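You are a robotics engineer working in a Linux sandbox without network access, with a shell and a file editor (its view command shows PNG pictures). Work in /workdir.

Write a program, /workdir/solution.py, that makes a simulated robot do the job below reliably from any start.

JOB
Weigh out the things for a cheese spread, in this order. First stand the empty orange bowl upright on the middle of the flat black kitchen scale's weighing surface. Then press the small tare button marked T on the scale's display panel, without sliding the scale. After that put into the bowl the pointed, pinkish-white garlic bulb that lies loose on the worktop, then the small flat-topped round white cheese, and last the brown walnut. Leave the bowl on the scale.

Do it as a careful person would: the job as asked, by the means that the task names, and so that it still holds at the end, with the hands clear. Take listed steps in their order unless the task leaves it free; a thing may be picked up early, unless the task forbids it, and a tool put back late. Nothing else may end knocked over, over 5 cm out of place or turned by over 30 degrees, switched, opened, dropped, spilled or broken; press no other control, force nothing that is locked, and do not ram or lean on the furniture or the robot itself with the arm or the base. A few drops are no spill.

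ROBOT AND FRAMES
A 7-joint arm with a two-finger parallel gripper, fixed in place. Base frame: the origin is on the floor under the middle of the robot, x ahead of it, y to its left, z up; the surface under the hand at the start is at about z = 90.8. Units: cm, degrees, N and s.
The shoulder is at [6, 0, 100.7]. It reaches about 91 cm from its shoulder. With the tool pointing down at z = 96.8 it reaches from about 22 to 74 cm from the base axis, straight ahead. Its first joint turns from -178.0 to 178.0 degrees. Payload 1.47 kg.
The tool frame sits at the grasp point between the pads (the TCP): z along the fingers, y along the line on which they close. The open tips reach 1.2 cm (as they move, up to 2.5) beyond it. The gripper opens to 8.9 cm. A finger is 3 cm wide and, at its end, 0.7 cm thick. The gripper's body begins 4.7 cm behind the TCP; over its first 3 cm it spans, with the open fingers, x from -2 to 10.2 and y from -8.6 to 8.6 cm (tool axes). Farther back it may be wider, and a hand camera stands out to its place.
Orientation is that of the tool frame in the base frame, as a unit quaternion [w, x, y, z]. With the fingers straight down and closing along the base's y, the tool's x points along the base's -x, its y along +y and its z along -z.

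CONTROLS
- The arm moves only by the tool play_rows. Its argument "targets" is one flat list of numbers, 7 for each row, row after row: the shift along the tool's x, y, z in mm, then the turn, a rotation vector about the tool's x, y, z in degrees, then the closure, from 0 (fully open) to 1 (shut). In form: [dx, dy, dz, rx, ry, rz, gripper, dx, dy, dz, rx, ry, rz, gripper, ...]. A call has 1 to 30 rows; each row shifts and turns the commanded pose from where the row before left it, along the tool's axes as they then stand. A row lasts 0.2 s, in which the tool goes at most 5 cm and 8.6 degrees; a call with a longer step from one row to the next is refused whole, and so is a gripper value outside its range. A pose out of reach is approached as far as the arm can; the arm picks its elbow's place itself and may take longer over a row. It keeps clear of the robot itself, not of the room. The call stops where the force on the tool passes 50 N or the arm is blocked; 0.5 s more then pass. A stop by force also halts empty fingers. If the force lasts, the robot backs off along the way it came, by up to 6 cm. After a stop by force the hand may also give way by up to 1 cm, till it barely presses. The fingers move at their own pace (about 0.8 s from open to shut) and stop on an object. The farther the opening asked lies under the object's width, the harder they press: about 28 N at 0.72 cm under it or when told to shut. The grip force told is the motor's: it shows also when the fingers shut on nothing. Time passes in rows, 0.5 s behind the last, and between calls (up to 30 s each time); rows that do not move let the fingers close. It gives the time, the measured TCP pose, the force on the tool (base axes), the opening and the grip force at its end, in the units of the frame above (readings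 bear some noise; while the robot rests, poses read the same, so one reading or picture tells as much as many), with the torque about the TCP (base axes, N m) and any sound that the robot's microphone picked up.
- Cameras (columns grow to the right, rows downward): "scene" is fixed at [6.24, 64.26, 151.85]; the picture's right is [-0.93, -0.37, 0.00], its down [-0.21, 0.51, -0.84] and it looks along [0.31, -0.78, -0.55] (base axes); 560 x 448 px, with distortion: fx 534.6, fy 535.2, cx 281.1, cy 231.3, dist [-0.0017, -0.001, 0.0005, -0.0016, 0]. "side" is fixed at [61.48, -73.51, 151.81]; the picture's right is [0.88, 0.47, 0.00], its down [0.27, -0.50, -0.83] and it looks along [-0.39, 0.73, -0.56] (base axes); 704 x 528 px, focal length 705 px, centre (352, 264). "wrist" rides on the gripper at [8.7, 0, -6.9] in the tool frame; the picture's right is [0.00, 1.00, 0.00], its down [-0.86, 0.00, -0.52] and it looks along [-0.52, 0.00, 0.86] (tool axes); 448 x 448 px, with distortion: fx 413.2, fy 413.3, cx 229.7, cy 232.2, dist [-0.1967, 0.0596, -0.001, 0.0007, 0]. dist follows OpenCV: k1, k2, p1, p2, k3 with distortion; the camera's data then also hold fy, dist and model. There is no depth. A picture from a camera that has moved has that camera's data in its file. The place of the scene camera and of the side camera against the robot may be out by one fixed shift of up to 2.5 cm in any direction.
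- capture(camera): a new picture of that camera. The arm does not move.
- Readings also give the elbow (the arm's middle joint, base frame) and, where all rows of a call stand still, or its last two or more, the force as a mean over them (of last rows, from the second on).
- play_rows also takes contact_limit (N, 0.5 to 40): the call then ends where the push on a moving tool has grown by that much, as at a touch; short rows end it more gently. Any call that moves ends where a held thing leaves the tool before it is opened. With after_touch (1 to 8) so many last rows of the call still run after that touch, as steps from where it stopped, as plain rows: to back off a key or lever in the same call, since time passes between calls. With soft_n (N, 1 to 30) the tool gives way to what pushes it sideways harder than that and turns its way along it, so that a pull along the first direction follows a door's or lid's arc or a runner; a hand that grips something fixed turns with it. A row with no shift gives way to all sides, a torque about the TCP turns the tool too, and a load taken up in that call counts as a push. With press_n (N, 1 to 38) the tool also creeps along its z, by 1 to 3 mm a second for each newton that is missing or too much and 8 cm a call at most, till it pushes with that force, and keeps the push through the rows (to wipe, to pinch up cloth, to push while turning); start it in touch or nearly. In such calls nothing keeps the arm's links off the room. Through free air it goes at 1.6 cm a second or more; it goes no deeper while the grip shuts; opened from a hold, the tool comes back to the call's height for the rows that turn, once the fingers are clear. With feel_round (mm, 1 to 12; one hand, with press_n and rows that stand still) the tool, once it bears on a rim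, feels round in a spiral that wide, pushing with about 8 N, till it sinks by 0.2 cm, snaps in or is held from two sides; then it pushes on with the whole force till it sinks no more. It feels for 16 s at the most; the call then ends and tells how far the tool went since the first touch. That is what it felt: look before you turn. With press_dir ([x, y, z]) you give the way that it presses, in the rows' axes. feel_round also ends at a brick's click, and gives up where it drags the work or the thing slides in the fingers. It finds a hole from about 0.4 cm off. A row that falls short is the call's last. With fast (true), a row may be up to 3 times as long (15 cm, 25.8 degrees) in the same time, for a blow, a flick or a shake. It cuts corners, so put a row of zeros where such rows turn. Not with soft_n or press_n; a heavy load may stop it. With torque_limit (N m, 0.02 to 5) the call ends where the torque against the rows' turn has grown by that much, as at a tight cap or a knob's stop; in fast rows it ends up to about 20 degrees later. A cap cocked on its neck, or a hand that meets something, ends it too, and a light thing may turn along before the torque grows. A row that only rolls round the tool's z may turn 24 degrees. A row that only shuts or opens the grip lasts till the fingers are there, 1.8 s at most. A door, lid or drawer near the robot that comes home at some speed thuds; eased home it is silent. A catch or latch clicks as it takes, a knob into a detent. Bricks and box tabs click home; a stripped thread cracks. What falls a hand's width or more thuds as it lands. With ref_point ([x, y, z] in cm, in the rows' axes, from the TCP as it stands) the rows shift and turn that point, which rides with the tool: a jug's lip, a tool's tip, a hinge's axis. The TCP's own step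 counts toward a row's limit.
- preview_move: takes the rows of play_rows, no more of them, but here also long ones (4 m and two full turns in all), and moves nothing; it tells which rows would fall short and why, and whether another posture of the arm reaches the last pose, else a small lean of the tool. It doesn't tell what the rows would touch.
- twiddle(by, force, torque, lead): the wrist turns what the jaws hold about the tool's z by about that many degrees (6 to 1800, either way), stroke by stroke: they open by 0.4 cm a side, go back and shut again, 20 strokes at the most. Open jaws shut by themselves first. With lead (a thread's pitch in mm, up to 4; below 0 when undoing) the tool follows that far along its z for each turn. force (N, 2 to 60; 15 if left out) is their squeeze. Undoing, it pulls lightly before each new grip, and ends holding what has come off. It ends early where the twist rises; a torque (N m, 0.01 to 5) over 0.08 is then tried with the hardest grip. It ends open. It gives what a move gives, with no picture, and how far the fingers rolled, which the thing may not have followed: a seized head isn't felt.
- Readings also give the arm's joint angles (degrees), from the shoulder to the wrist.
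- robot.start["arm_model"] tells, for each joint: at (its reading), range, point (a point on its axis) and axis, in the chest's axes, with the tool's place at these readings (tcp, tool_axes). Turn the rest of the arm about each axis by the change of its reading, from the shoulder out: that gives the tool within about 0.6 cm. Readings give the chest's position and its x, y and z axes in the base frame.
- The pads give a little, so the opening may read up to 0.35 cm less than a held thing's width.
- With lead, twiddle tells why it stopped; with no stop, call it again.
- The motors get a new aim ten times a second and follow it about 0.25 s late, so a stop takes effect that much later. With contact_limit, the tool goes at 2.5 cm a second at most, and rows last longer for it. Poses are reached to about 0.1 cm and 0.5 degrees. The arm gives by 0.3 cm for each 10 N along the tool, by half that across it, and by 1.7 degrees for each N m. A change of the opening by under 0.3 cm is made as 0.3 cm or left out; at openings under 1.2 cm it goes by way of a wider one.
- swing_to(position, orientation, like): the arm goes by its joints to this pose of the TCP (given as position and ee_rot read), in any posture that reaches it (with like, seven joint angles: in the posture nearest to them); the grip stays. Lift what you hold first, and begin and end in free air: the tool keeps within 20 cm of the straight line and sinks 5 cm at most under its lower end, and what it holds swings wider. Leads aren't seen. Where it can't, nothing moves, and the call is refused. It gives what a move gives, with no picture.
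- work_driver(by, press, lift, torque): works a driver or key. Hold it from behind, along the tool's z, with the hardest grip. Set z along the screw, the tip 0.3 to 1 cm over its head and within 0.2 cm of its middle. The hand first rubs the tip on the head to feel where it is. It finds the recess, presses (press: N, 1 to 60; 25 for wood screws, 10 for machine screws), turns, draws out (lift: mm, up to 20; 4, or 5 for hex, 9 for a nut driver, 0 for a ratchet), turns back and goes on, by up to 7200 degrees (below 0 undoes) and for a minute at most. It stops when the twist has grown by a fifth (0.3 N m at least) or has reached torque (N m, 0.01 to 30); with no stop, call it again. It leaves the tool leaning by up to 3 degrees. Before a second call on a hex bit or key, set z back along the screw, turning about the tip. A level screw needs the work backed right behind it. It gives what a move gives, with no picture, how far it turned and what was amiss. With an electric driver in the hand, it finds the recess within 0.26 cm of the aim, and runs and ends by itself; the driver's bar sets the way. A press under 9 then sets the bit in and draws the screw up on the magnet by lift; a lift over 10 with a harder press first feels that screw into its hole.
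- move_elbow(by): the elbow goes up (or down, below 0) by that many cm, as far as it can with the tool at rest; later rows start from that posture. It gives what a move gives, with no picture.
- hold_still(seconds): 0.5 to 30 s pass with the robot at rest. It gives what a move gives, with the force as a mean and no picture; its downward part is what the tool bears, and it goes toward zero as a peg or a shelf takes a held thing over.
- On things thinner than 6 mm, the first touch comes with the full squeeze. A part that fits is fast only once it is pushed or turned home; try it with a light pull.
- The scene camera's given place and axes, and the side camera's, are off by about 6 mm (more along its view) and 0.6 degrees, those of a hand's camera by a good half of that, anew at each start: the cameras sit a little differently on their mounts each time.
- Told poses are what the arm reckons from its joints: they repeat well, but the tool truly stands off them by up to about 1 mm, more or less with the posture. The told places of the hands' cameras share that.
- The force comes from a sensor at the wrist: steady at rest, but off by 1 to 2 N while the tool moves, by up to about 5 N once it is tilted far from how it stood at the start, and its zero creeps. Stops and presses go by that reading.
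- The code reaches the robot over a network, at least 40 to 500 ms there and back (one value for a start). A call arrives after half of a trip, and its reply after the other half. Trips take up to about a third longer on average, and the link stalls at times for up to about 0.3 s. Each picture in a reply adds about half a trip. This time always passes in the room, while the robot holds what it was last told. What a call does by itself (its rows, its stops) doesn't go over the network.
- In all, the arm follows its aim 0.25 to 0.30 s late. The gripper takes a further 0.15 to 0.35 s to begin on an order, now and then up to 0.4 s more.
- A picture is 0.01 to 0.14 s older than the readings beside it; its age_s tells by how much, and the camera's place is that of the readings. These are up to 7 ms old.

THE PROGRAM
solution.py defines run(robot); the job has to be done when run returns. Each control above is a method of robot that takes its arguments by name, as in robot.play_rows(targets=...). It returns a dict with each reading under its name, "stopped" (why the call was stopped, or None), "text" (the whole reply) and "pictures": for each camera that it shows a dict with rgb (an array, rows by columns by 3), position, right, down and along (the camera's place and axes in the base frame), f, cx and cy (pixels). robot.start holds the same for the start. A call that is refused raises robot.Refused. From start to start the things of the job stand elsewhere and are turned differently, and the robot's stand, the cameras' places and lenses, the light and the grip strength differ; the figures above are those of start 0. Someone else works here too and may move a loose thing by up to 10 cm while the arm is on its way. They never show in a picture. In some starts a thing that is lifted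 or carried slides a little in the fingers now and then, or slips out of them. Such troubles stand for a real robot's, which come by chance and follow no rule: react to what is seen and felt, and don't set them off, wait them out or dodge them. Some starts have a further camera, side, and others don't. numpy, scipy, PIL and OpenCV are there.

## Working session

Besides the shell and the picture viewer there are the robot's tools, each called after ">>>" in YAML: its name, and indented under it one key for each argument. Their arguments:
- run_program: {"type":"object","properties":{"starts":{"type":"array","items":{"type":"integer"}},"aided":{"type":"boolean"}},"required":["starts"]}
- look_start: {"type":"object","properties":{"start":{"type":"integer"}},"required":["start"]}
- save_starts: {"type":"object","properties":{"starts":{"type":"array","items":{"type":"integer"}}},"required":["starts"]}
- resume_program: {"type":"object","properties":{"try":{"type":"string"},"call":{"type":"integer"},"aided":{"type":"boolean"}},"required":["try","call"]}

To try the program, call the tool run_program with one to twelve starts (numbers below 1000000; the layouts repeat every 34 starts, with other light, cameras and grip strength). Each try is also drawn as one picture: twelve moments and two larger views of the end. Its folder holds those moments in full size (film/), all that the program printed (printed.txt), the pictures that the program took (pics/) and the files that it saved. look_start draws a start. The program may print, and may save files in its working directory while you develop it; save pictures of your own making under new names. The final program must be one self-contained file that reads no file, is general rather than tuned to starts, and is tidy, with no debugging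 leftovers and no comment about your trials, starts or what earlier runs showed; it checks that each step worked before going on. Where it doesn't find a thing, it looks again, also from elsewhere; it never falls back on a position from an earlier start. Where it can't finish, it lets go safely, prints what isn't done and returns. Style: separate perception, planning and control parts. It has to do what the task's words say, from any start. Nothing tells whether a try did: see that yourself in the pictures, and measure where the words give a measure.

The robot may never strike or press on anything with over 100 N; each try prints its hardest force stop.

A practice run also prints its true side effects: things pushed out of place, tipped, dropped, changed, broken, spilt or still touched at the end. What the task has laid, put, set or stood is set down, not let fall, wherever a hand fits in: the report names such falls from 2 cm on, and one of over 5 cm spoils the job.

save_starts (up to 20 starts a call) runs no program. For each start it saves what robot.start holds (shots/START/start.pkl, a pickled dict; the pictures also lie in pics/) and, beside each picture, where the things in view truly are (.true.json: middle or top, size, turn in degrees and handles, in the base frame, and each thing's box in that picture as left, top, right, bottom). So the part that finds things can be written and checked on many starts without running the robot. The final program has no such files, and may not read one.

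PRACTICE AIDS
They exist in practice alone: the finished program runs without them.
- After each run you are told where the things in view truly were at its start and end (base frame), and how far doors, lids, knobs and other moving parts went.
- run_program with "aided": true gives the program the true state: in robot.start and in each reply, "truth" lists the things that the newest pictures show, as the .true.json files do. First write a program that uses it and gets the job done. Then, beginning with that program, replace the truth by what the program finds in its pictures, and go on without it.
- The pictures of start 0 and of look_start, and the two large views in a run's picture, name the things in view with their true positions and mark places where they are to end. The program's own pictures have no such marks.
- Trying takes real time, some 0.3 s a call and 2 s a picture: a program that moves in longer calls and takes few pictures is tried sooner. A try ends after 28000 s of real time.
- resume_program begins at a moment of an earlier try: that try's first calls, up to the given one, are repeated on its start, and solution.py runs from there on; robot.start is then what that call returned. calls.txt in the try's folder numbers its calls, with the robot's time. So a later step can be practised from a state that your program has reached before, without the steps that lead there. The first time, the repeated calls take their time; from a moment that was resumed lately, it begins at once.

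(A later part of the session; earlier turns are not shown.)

View /workdir/dev/m1.png

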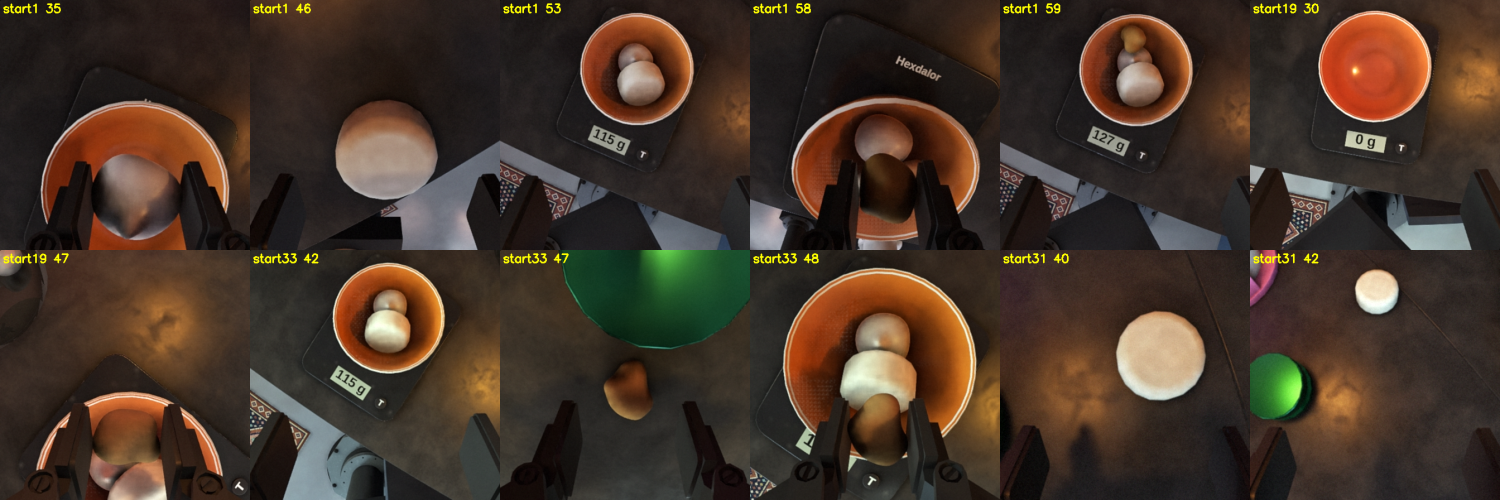

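```bash
cd /workdir && cat dev/build.sh && cat dev/parts/a_base.py dev/parts/b_perception.py
```

```text
#!/bin/bash
cd /workdir
cat dev/parts/*.py > /tmp/final.py
if [ "$1" = final ]; then cp /tmp/final.py solution.py; else cat /tmp/final.py dev/debug.py > solution.py; fi
python3 -c "import solution" && wc -l /tmp/final.py
"""Weigh out garlic, cheese and a walnut into a bowl on a kitchen scale.

The file has four parts: perception (pictures to places), planning (places to
hand poses and paths), control (poses to robot calls) and the job, which runs
the steps in order and checks each one.  Units are cm, degrees, N and s.
"""
from dataclasses import dataclass, field, replace
from functools import partial
from itertools import islice, product

import cv2
import numpy as np
from scipy import ndimage
from scipy.optimize import least_squares
from scipy.spatial import cKDTree
from scipy.spatial.transform import Rotation, Slerp

# =============================================================================
# The robot and the things
# =============================================================================

UP = np.array([0.0, 0.0, 1.0])
SHOULDER = np.array([6.0, 0.0, 100.7])
WRIST_BEHIND, WRIST_ASIDE = 24.7, 7.6       # the wrist joint against the TCP
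ARM_REACH = 62.0                            # shoulder to wrist, short of stretched
FULL_OPENING = 8.9
CAMERA_AT = np.array([8.7, 0.0, -6.9])      # in the tool frame
CAMERA_AIM = np.array([-0.42, 0.0, 0.907])  # a line of sight that clears the fingertips
ROUGH_WORKTOP = 91.0                        # only until the height has been measured

# The scale's frame: origin in the middle of the weighing surface, x to the right, y away from the display.
SCALE_HEIGHT = 1.8
SCALE_CORNERS = np.array([[-8.5, -12.8], [8.5, 9.2]])
DISPLAY_SIZE = np.array([6.05, 2.45])
DISPLAY_AT = np.array([0.0, -10.35, 0.0])
BUTTON_AT = np.array([5.45, -10.35, 0.3])
BUTTON_TRAVEL = 0.2
BRAND_AT = np.array([0.0, 7.35, 0.0])

BOWL_HEIGHT = 7.0
BOWL_RADIUS = 6.65
BOWL_STRIPE = (6.72, 6.75)                  # radius and height of the white stripe on the rim
BOWL_PINCHES = ((6.05, 5.0, 28.0), (6.55, 6.8, 19.0))     # radius, height and lean of the TCP: deep, shallow
BOWL_INSIDE = np.array([[0.0, 1.5], [2.0, 1.5], [3.4, 2.2], [4.4, 3.2], [5.0, 4.2],
                        [5.45, 5.2], [5.8, 6.2], [6.05, 7.0]])      # radius, height


@dataclass(frozen=True)
class Kind:
    """What is known beforehand about a small thing on the worktop."""
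    name: str
    colour: str
    length: tuple           # range of the longest extent of its outline
    radius: float
    height: float
    middle: float           # height of its middle over its base
    roundness: float = 1.0  # of its side view: 1 for an ellipse, near 0 for a box
    least_width: float = 0.0
    squeeze: float = 0.0    # how far under its width the opening is set
    tip_height: float = 0.0  # height of the fingertips over its base in a grip


GARLIC = Kind("garlic", "white", (4.0, 5.45), 2.35, 4.8, 2.0, 0.9, 3.4, 0.40, 0.8)
CHEESE = Kind("cheese", "white", (5.55, 7.2), 3.05, 3.0, 1.5, 0.3, 2.5, 0.20, 0.7)
WALNUT = Kind("walnut", "brown", (2.6, 4.5), 1.7, 3.0, 1.4, 1.0, 2.1, 0.40, 0.45)
TIN = Kind("tin", "green", (6.5, 10.5), 4.2, 4.7, 2.3)
KINDS = (GARLIC, CHEESE, WALNUT, TIN)


class Trouble(Exception):
    """An attempt at a step did not work."""


def heading(degrees):
    """The level unit vector with this bearing."""
    return np.array([np.cos(np.radians(degrees)), np.sin(np.radians(degrees)), 0.0])


def bearing(vector):
    return float(np.degrees(np.arctan2(vector[1], vector[0])))


def azimuth(point):
    """The bearing of a point from the shoulder."""
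    return bearing(point - SHOULDER)


def wrap(degrees):
    return (degrees + 180.0) % 360.0 - 180.0


def level_distance(a, b):
    return float(np.hypot(a[0] - b[0], a[1] - b[1]))


def turn(rotation_vector):
    """The rotation matrix of a rotation vector in degrees."""
    return Rotation.from_rotvec(rotation_vector, degrees=True).as_matrix()


def fingertip_depth(opening):
    """How far the fingertips stand beyond the TCP; the fingers swing on links."""
    return float(np.sqrt(5.47 ** 2 - (opening / 2 - 0.85) ** 2) - 2.95)


@dataclass(frozen=True)
class Pose:
    """A frame in the base frame: its origin, and its axes as columns."""
    at: np.ndarray
    axes: np.ndarray

    def place(self, local):
        return self.at + np.asarray(local, float) @ self.axes.T

    def local(self, points):
        return (np.asarray(points, float) - self.at) @ self.axes

    def shifted(self, shift):
        return Pose(self.at + shift, self.axes)

    def backed(self, distance):
        """The pose drawn back along its own z."""
        return self.shifted(-distance * self.axes[:, 2])

    def angle_to(self, other):
        return float(np.degrees(Rotation.from_matrix(self.axes.T @ other.axes).magnitude()))


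@dataclass
class Scene:
    """What has been found out about the worktop."""
    worktop: float = ROUGH_WORKTOP
    scale: Pose = None
    bowl: np.ndarray = None                                     # the middle of its base
    contents: np.ndarray = None                                 # points on top of what it holds, against its base
    places: dict = field(default_factory=dict)                  # kind: the middle of that thing
    standing: np.ndarray = field(default_factory=lambda: np.zeros((0, 3)))    # points on everything else

    def over_scale(self, point):
        local = self.scale.local(point)[:2]
        return bool(np.all(local > SCALE_CORNERS[0]) and np.all(local < SCALE_CORNERS[1]))

    def base_under(self, point):
        return self.worktop + SCALE_HEIGHT * self.over_scale(point)


# =============================================================================
# Perception
# =============================================================================

class View:
    """A picture of the wrist camera with its projection and what the hand hides in it."""

    def __init__(self, picture, tool, opening, mount=np.zeros(6), held=None):
        self.rgb = np.ascontiguousarray(picture["rgb"][..., :3])
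        self.lens = np.array([[picture["f"], 0, picture["cx"]],
                              [0, picture.get("fy", picture["f"]), picture["cy"]], [0, 0, 1.0]])
        self.distortion = np.array(picture.get("dist", np.zeros(5)), float)
        u, _, vt = np.linalg.svd(np.array([picture[key] for key in ("right", "down", "along")], float).T)
        self.told = Pose(np.array(picture["position"], float), u @ vt)
        self.remount(mount)
        self.visible = self._visible(tool, opening, held)
        self.blob_cache = {}

    def remount(self, mount):
        """Correct the camera's told place by a shift and a turn in its own axes."""
        self.camera = Pose(self.told.place(mount[:3]), self.told.axes @ turn(mount[3:]))

    def project(self, points):
        local = self.camera.local(points)
        x, y = (np.clip(local[..., i] / np.maximum(local[..., 2], 0.1), -1.2, 1.2) for i in (0, 1))
        k1, k2, p1, p2, k3 = self.distortion
        r2 = x * x + y * y
        gain = 1 + r2 * (k1 + r2 * (k2 + r2 * k3))
        bent = np.stack([x * gain + 2 * p1 * x * y + p2 * (r2 + 2 * x * x),
                         y * gain + p1 * (r2 + 2 * y * y) + 2 * p2 * x * y], -1)
        return bent * np.diag(self.lens)[:2] + self.lens[:2, 2]

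    def rays(self, pixels):
        pixels = np.asarray(pixels, float)
        flat = cv2.undistortPointsIter(pixels.reshape(-1, 1, 2), self.lens, self.distortion, None, None,
                                       (cv2.TERM_CRITERIA_COUNT, 15, 0)).reshape(-1, 2)
        rays = np.c_[flat, np.ones(len(flat))] @ self.camera.axes.T
        return (rays / np.linalg.norm(rays, axis=1, keepdims=True)).reshape(pixels.shape[:-1] + (3,))

    def on_level(self, pixels, z):
        """Where the lines of sight of these pixels meet the level plane at height z."""
        rays = self.rays(pixels)
        return self.camera.at + rays * ((z - self.camera.at[2]) / np.minimum(rays[..., 2:], -0.05))

    def sample(self, image, points):
        pixels = self.project(points)
        return ndimage.map_coordinates(image, [pixels[..., 1], pixels[..., 0]], order=1, output=np.float32)

    def sees(self, points):
        return self.sample(self.visible, points) > 0.99

    def channel(self, colour):
        """An image in which things of this colour are bright and the worktop is dark."""
        red, green, blue = cv2.split(cv2.GaussianBlur(self.rgb.astype(np.float32), (0, 0), 0.8))
        if colour == "white":
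            return np.minimum(np.minimum(red, green), blue)
        if colour == "green":
            return np.maximum(3 * (green - red), 0)
        if colour == "orange":
            return np.maximum(red - blue, 0)
        return red

    def _visible(self, tool, opening, held):
        visible = np.zeros(self.rgb.shape[:2], np.uint8)
        visible[2:-2, 2:-2] = 1
        sections = ((fingertip_depth(opening) + 0.2, 1.0), (0.0, 1.7), (-2.5, 3.4))
        hidden = [[(x, side * (opening / 2 + y), z) for x in (-1.8, 1.8) for z, thick in sections for y in (-0.3, thick)]
                  for side in (-1, 1)]
        for part in hidden if held is None else hidden + [held]:
            cv2.fillConvexPoly(visible, cv2.convexHull(self.project(tool.place(part)).astype(np.int32)), 0)
        return visible


# ---- Compact patches of one colour --------------------------------------------

@dataclass(frozen=True)
class Blob:
    view: View
    pixel: np.ndarray       # its middle
    outline: np.ndarray     # its convex outline across the line of sight, at unit distance
    across: np.ndarray      # the two axes of that outline in the base frame
    rgb: np.ndarray
    sharpness: float

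    def at(self, z):
        return self.view.on_level(self.pixel, z)

    def widths(self, middle):
        """Its extents along 36 directions, if its middle lies at this point."""
        angles = np.radians(np.arange(0, 180, 5))
        spans = np.ptp(self.outline @ np.array([np.cos(angles), np.sin(angles)]), axis=0)
        return spans * np.linalg.norm(middle - self.view.camera.at)

    def width_along(self, direction, middle):
        inplane = self.across @ direction
        span = np.ptp(self.outline @ (inplane / np.linalg.norm(inplane)))
        return float(span * np.linalg.norm(middle - self.view.camera.at))

    def hue_saturation(self):
        hue, saturation, _ = cv2.cvtColor(self.rgb.astype(np.float32)[None, None], cv2.COLOR_RGB2HSV)[0, 0]
        return wrap(float(hue)), float(saturation)


def make_blob(view, contour, sharpness):
    hull = cv2.convexHull(contour)
    rays = view.rays(hull[:, 0])
    sight = rays.mean(0) / np.linalg.norm(rays.mean(0))
    right = np.cross(view.camera.axes[:, 1], sight)
    right /= np.linalg.norm(right)
    across = np.array([right, np.cross(sight, right)])
    outline = (rays / (rays @ sight)[:, None]) @ across.T
    moments = cv2.moments((1000 * outline).astype(np.float32))
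    middle = np.array([moments["m10"], moments["m01"]]) / moments["m00"] / 1000
    inside = cv2.fillPoly(np.zeros(view.visible.shape, np.uint8), [contour], 1) > 0
    return Blob(view, view.project(view.camera.at + 30 * (sight + middle @ across)), outline - middle, across,
                np.median(view.rgb[inside], axis=0), sharpness)


def find_blobs(view, colour):
    """Wholly visible, nearly convex patches that stand out in a colour, each cut where its edge is sharpest."""
    if colour in view.blob_cache:
        return view.blob_cache[colour]
    image = view.channel(colour)
    shade = np.log(image + 25)
    edges = np.hypot(cv2.Sobel(shade, cv2.CV_32F, 1, 0), cv2.Sobel(shade, cv2.CV_32F, 0, 1)) / 8
    kernel = cv2.getStructuringElement(cv2.MORPH_ELLIPSE, (7, 7))
    found = []
    for threshold in np.geomspace(30, 230, 26):
        mask = cv2.morphologyEx((image > threshold).astype(np.uint8), cv2.MORPH_CLOSE, np.ones((3, 3)))
        mask = cv2.morphologyEx(ndimage.binary_fill_holes(mask).astype(np.uint8) if colour == "orange" else mask,
                                cv2.MORPH_OPEN, kernel)
        contours, links = cv2.findContours(mask, cv2.RETR_CCOMP, cv2.CHAIN_APPROX_NONE)
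        for contour, link in zip(contours, links[0] if contours else ()):
            area = cv2.contourArea(contour)
            columns, rows = contour[:, 0].T
            if link[3] >= 0 or area < 150 or not view.visible[rows, columns].all():
                continue
            sharpness = float(np.mean(np.percentile(edges[rows, columns], (10, 30, 50))))
            if area > 0.86 * cv2.contourArea(cv2.convexHull(contour)) and sharpness > 0.025:
                found.append((sharpness, area, contour[:, 0].mean(0), contour))
    kept = []
    for sharpness, area, middle, contour in sorted(found, key=lambda entry: -entry[0]):
        if all(np.linalg.norm(middle - other[2]) > 0.4 * np.sqrt(max(area, other[1]))
               or max(area, other[1]) > 3 * min(area, other[1]) for other in kept):
            kept.append((sharpness, area, middle, contour))
    view.blob_cache[colour] = [make_blob(view, contour, sharpness) for sharpness, _, _, contour in kept]
    return view.blob_cache[colour]
```

```bash
cd /workdir && cat dev/parts/c_perception2.py
```

```text
def has_colour(blob, colour):
    hue, saturation = blob.hue_saturation()
    if colour == "white":
        return saturation < 0.5 and blob.rgb.max() > 90 and (saturation < 0.15 or -45 < hue < 100)
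    if colour == "brown":
        return 8 < hue < 50 and 0.38 < saturation < 0.86 and blob.rgb.max() > 55
    if colour == "green":
        return 85 < hue < 175 and saturation > 0.25
    return -5 < hue < 40 and saturation > 0.6


def surround_share(blob, middle, radius):
    """The brightness round a blob as a share of its own."""
    ring = middle + (radius + 0.9) * np.array([heading(angle) for angle in range(0, 360, 15)])
    return float(np.median(blob.view.sample(blob.view.rgb.max(2), ring)) / blob.rgb.max())


# ---- The small things ---------------------------------------------------------

def sightings(view, kind, worktop):
    """The blobs of a view that look like this kind of thing lying on the dark worktop."""
    found = []
    for blob in find_blobs(view, kind.colour):
        middle = blob.at(worktop + kind.middle)
        widths = blob.widths(middle)
        if (has_colour(blob, kind.colour) and kind.length[0] < widths.max() < kind.length[1]
                and widths.min() > (0.78 if kind is GARLIC else 0.48) * widths.max() and blob.sharpness > 0.06
                and surround_share(blob, middle, widths.max() / 2) < 0.8):
            found.append(blob)
    return found


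def triangulate(blobs, expected_z, weight=0.05):
    """The point nearest to the blobs' lines of sight, drawn lightly to a height, and its worst miss."""
    rays = [blob.view.rays(blob.pixel) for blob in blobs]
    normals = [np.eye(3) - np.outer(ray, ray) for ray in rays]
    rows = np.vstack(normals + [weight * UP])
    values = np.concatenate([normal @ blob.view.camera.at for normal, blob in zip(normals, blobs)]
                            + [[weight * expected_z]])
    point = np.linalg.lstsq(rows, values, rcond=None)[0]
    misses = (rows @ point - values)[:-1].reshape(-1, 3)
    return point, float(np.linalg.norm(misses, axis=1).max())


def rank_places(views, kind, worktop):
    """Places where this kind of thing seems to lie, those on which the most views agree first."""
    z = worktop + kind.middle
    loose = [(blob, blob.at(z)) for view in views for blob in sightings(view, kind, worktop)]
    ranked = []
    while loose:
        seed = max(loose, key=lambda one: sum(level_distance(one[1], other[1]) < 1.5 for other in loose))[1]
        group = [one for one in loose if level_distance(one[1], seed) < 1.5]
        loose = [one for one in loose if level_distance(one[1], seed) >= 1.5]
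        place = np.median([at for _, at in group], axis=0)
        ring = place + (kind.radius + 0.5) * np.array([heading(angle) for angle in range(0, 360, 45)])
        in_view = max(sum(view.sees(ring).all() for view in views), len(group))
        agreement = len(group) / (in_view + 1)
        if agreement > 0.2:
            ranked.append((agreement * np.mean([blob.sharpness for blob, _ in group]), place))
    return [place for _, place in sorted(ranked, key=lambda entry: -entry[0])]


def closer_look(view, kind, place):
    """How far a thing just under the hand lies from the place expected; None if it is not there."""
    for blob in find_blobs(view, kind.colour):
        middle = blob.at(place[2])
        if level_distance(middle, place) < 2.0 and 0.85 * kind.length[0] < blob.widths(middle).max() < 1.1 * kind.length[1]:
            return middle - place
    return None


def lies_loose(scene, place):
    """Whether a thing seen at this place lies free, and not in the bowl or in a tall vessel."""
    tall = scene.standing[scene.standing[:, 2] > scene.worktop + 10]
    around = tall[np.linalg.norm((tall - place)[:, :2], axis=1) < 9] - place
    sides = {int(bearing(offset) // 45) for offset in around}
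    return len(sides) < 5 and (scene.bowl is None or level_distance(place, scene.bowl) > 5.0)


# ---- The bowl -----------------------------------------------------------------

def rim_pixels(view, foot, reach):
    """Pixels of the white stripe, sought this far either side of the rim of a bowl with this foot point."""
    image = view.channel("white")
    radii = BOWL_STRIPE[0] + np.arange(-reach - 0.7, reach + 0.7, 0.05)
    pixels = []
    for angle in range(0, 360, 5):
        line = foot + BOWL_STRIPE[1] * UP + radii[:, None] * heading(angle)
        profile = view.sample(image, line)
        ridge = profile[14:-14] - np.maximum(profile[:-28], profile[28:])
        weights = np.maximum(ridge - 0.4 * ridge.max(), 0)
        if ridge.max() > 15:
            point = weights @ line[14:-14] / weights.sum()
            if view.sees(point + np.outer([-0.6, 0.0, 0.6], heading(angle))).all():
                pixels.append(view.project(point))
    return np.array(pixels)


def fit_bowl(view, guess, free_height=False):
    """The foot point of an upright bowl near a guess, from the stripe on its rim; None if it is not there."""
    def misfit(foot):
        offsets = view.on_level(pixels, foot[2] + BOWL_STRIPE[1]) - foot
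        return np.r_[np.hypot(offsets[:, 0], offsets[:, 1]) - BOWL_STRIPE[0],
                     (foot[2] - guess[2]) * (0.01 if free_height else 30.0)]

    foot = guess
    for reach in (1.6, 0.9, 0.6):
        pixels = rim_pixels(view, foot, reach)
        if len(pixels) < 26:
            return None
        foot = least_squares(misfit, foot, loss="cauchy", f_scale=0.15).x
    return foot if np.sum(np.abs(misfit(foot)) < 0.2) > max(26, 0.7 * len(pixels)) else None


def find_bowl(view, worktop):
    """The foot point of the upright bowl, on the worktop or on the scale; None if it is not wholly seen."""
    for blob in find_blobs(view, "orange"):
        if has_colour(blob, "orange") and 12.0 < blob.widths(blob.at(worktop + 6.3)).max() < 16.5:
            for base in (worktop, worktop + SCALE_HEIGHT):
                foot = fit_bowl(view, blob.at(base + 6.5) - 6.5 * UP, free_height=True)
                if foot is not None and -2.0 < foot[2] - worktop < 4.0:
                    return foot
    return None


def flat_patch(view, image, frame, size, step):
    """An image resampled on a rectangle of a frame's x-y plane, with the points of its cells."""
    x, y = np.meshgrid(*(np.arange(-side / 2, side / 2 + step / 2, step) for side in size))
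    points = frame.place(np.stack([x, y, np.zeros_like(x)], -1))
    return view.sample(image, points), points


def bowl_inside(view, bowl, height):
    """The bowl's inside on a level grid at a height over its foot: the colours, the points, and what is in view."""
    frame = Pose(bowl + height * UP, np.eye(3))
    layers = [flat_patch(view, view.rgb[..., i], frame, (16, 16), 0.1) for i in range(3)]
    points = layers[0][1]
    at_rim = view.on_level(view.project(points), bowl[2] + BOWL_STRIPE[1]) - bowl
    inside = view.sees(points) & (np.hypot(at_rim[..., 0], at_rim[..., 1]) < BOWL_STRIPE[0] - 0.9)
    return cv2.GaussianBlur(np.stack([layer[0] for layer in layers], -1), (0, 0), 1.0), points, inside


def pale_contents(view, bowl, middle, radius):
    """Points, against the bowl's base, on the pale things in it, taken as rounded bodies with their middle at a height."""
    colours, points, inside = bowl_inside(view, bowl, middle)
    paleness = (colours[..., 2] + 5) / (colours[..., 0] + 5)
    mask = ndimage.binary_fill_holes(inside & (paleness > np.percentile(paleness[inside], 20) + 0.22))
    mask = cv2.morphologyEx(mask.astype(np.uint8), cv2.MORPH_OPEN, cv2.getStructuringElement(cv2.MORPH_ELLIPSE, (17, 17))) > 0
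    inward = np.minimum(0.1 * ndimage.distance_transform_edt(mask)[mask], radius)
    return points[mask] - bowl + np.outer(np.sqrt(radius ** 2 - (radius - inward) ** 2), UP)


def changed_area(before, bowl_before, after, bowl_after):
    """The area of the bowl's inside whose colour differs between two like views, in square cm."""
    (first, _, seen), (second, _, seen_again) = bowl_inside(before, bowl_before, 5.0), bowl_inside(after, bowl_after, 5.0)
    inside = seen & seen_again
    change = np.log((second + 15) / (first + 15))
    change = np.linalg.norm(change - np.median(change[inside], axis=0), axis=-1)
    return 0.01 * cv2.morphologyEx((inside & (change > 0.25)).astype(np.uint8), cv2.MORPH_OPEN, np.ones((7, 7))).sum()


# ---- The scale ----------------------------------------------------------------

MARKS = {"display": (DISPLAY_AT, (7.2, 3.3)),                   # place on the scale, window to search
         "button": (BUTTON_AT + [0.0, 0.14, 0.0], (2.0, 2.0)),
         "brand": (BRAND_AT, (6.6, 2.6))}


def scale_frame(x, y, z, yaw):
    return Pose(np.array([x, y, z]), turn(yaw * UP))


def find_mark(view, scale, name):
    """The pixel of the middle of a bright mark that should lie near its place on the scale, or None."""
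    place, window = MARKS[name]
    patch, points = flat_patch(view, view.channel("white"), Pose(scale.place(place), scale.axes), window, 0.05)
    dark, bright = np.percentile(patch, (15, 99))
    mask = (patch > (dark + bright) / 2).astype(np.uint8)
    border = np.r_[mask[0], mask[-1], mask[:, 0], mask[:, -1]]
    if not view.sees(points).all() or bright < 1.4 * dark + 12 or border.mean() > 0.1:
        return None
    count, labels = cv2.connectedComponents(cv2.dilate(mask, np.ones((7, 11))))
    mask &= labels == 1 + np.argmax([mask[labels == label].sum() for label in range(1, count)])
    _, _, width, height = 0.05 * np.array(cv2.boundingRect(mask))
    wanted = {"display": DISPLAY_SIZE, "button": (0.85, 1.0), "brand": (4.15, 0.75)}[name]
    if abs(width - wanted[0]) > 0.55 or abs(height - wanted[1]) > 0.55:
        return None
    if name == "display":
        cv2.fillConvexPoly(mask, cv2.convexHull(cv2.findNonZero(mask)), 1)
    return view.project(points[mask > 0].mean(0))


def find_marks(view, scale, names=tuple(MARKS)):
    """The scale's marks that a view shows, as (view, name, pixel)."""
    found = [(view, name, find_mark(view, scale, name)) for name in names]
    return [mark for mark in found if mark[2] is not None]


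def mark_misses(marks, scale):
    return np.concatenate([view.project(scale.place(MARKS[name][0])) - pixel for view, name, pixel in marks])


def fit_scale(marks, scale):
    """The scale's frame, at the same height, that explains these marks best."""
    def frame(x):
        return scale_frame(x[0], x[1], scale.at[2], x[2])

    return frame(least_squares(lambda x: mark_misses(marks, frame(x)), [*scale.at[:2], bearing(scale.axes[:, 0])]).x)


def find_scale(view, z):
    """The scale's frame from its display and tare button, taking its top to be at height z; or None."""
    image = view.channel("white")
    for threshold in np.geomspace(215, 60, 10):
        mask = cv2.morphologyEx((image > threshold).astype(np.uint8), cv2.MORPH_CLOSE, np.ones((5, 5)))
        for contour in cv2.findContours(mask, cv2.RETR_LIST, cv2.CHAIN_APPROX_SIMPLE)[0]:
            if cv2.contourArea(contour) < 200:
                continue
            hull = view.on_level(cv2.convexHull(contour)[:, 0], z)[:, :2].astype(np.float32)
            middle, size, angle = cv2.minAreaRect(hull)
            if np.abs(sorted(size, reverse=True) - DISPLAY_SIZE).max() > 0.55 or cv2.contourArea(hull) < 0.84 * np.prod(size):
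                continue
            for yaw in angle + (0 if size[0] > size[1] else 90) + np.array([0, 180]):
                scale = scale_frame(*(np.r_[middle, z] - turn(yaw * UP) @ DISPLAY_AT), yaw)
                marks = find_marks(view, scale, ("display", "button"))
                if len(marks) == 2:
                    return fit_scale(marks, scale)
    return None


def calibrate(marks, scale):
    """The camera's mounting error and the scale's frame from marks seen from several sides, and the misfit in pixels."""
    views = {id(view): view for view, _, _ in marks}.values()

    def misfit(x):
        for view in views:
            view.remount(x[:6])
        return np.r_[mark_misses(marks, scale_frame(*x[6:])) / 0.4, x[:3] / 0.3, x[3:6] / 0.35, (x[8] - scale.at[2]) / 3.0]

    fit = least_squares(misfit, np.r_[np.zeros(6), scale.at, bearing(scale.axes[:, 0])], loss="soft_l1", f_scale=2.0)
    return fit.x[:6], scale_frame(*fit.x[6:]), float(0.4 * np.sqrt(np.mean(misfit(fit.x)[:-7] ** 2)))


def display_shows_zero(view, scale):
    """Whether the display reads "0 g": two signs, the first of them a ring with one tall hole."""
    patch, _ = flat_patch(view, view.channel("white"), Pose(scale.place(DISPLAY_AT), scale.axes), DISPLAY_SIZE - 0.3, 0.03)
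    ink = patch < np.mean(np.percentile(patch, (3, 70)))
    signs = [part[0] for part in ndimage.find_objects(ndimage.label(ink.sum(0) > 3)[0]) if part[0].stop - part[0].start > 6]
    if len(signs) != 2:
        return False
    first = np.pad(ink[:, signs[0]], 1)
    holes = ndimage.find_objects(ndimage.label(ndimage.binary_fill_holes(first) & ~first)[0])
    return any(0.03 * (rows.stop - rows.start) > 0.7 for rows, _ in holes)


# ---- Whatever else stands on the worktop --------------------------------------

STEREO_SIZE = 224
STEREO_LENS = np.array([[195.0, 0, 112], [0, 195.0, 112], [0, 0, 1]])


def stereo_image(view):
    """A small undistorted grey copy of a view, with the mask of its usable pixels."""
    maps = cv2.initUndistortRectifyMap(view.lens, view.distortion, None, STEREO_LENS, (STEREO_SIZE,) * 2, cv2.CV_32FC1)
    grey = cv2.GaussianBlur(np.sqrt(view.rgb.astype(np.float32).mean(2)), (0, 0), 1.2)
    grey = cv2.remap(grey - grey.mean(), *maps, cv2.INTER_LINEAR, borderMode=cv2.BORDER_REPLICATE)
    return grey, cv2.erode(cv2.remap(view.visible, *maps, cv2.INTER_NEAREST), np.ones((5, 5)))


def sweep_levels(view, neighbours, images, worktop):
    """Points on the edges in a view, each at the height where the neighbouring views match it best."""
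    def from_level(camera, z):
        return STEREO_LENS @ camera.axes.T @ np.c_[np.eye(3)[:, :2], z * UP - camera.at]

    def window_mean(image):
        return cv2.blur(image, (9, 9))[edge]

    def mean_and_spread(image):
        mean = window_mean(image)
        return mean, np.sqrt(np.maximum(window_mean(image * image) - mean ** 2, 0) + 0.004)

    grey, usable = images[id(view)]
    edge = (np.hypot(cv2.Sobel(grey, cv2.CV_32F, 1, 0), cv2.Sobel(grey, cv2.CV_32F, 0, 1)) > 0.72) & (usable > 0)
    mean, spread = mean_and_spread(grey)
    eye = view.camera.at
    levels = eye[2] - 1 / np.linspace(1 / 150, 1 / (eye[2] - worktop - 28), 130)
    scores = np.zeros((len(levels), edge.sum()), np.float32)
    for (row, z), other in product(enumerate(levels), neighbours):
        warp = from_level(other.camera, z) @ np.linalg.inv(from_level(view.camera, z))
        moved, seen = (cv2.warpPerspective(image, warp, grey.shape, flags=cv2.INTER_LINEAR | cv2.WARP_INVERSE_MAP,
                                           borderMode=cv2.BORDER_REPLICATE) for image in images[id(other)])
        other_mean, other_spread = mean_and_spread(moved)
        match = (window_mean(moved * grey) - mean * other_mean) / (spread * other_spread)
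        match *= np.minimum(1, 2 * np.minimum(spread / other_spread, other_spread / spread))
        scores[row] += seen[edge] * np.maximum(match - 0.55, -0.25)
    best = scores.argmax(0)
    rival = np.where(np.abs(np.arange(len(levels))[:, None] - best) > 5, scores, -9).max(0)
    rows, columns = np.nonzero(edge)
    rays = np.c_[columns, rows, np.ones(len(rows))] @ np.linalg.inv(STEREO_LENS).T @ view.camera.axes.T
    points = eye + rays * ((levels[best] - eye[2]) / rays[:, 2])[:, None]
    return points[(scores.max(0) > np.maximum(0.45, rival + 0.15)) & (points[:, 2] > worktop + 2.5)]


def standing_points(views, worktop):
    """Points on things that rise from the worktop, by stereo between views that look the same way."""
    images = {id(view): stereo_image(view) for view in views}
    clouds = []
    for view in views:
        others = sorted(views, key=lambda other: np.linalg.norm(other.camera.at - view.camera.at))
        clouds.append(sweep_levels(view, others[1:5], images, worktop))
    trees = [cKDTree(cloud) for cloud in clouds if len(cloud)]
    points = np.vstack(clouds)
    points = points[sum((tree.query(points, distance_upper_bound=0.9)[0] < 1).astype(int) for tree in trees) >= 2]
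    cells = np.unique(np.round(points), axis=0)
    return cells[cKDTree(cells).query_ball_point(cells, 3.5, return_length=True) >= 16]


def fixed_points(scene):
    """The scene's standing points without those that belong to the things it knows by name."""
    known = [(place, kind.radius + 3.0, kind.height + 3.0) for kind, place in scene.places.items()]
    known.append((scene.scale.place([0.0, -1.8, 0.0]), 15.5, SCALE_HEIGHT + 2.5))
    if scene.bowl is not None:
        known.append((scene.bowl, BOWL_STRIPE[0] + 3.5, BOWL_HEIGHT + 4.0))
    points = scene.standing
    for middle, radius, height in known:
        points = points[(np.linalg.norm((points - middle)[:, :2], axis=1) > radius) | (points[:, 2] > scene.worktop + height)]
    return points
```

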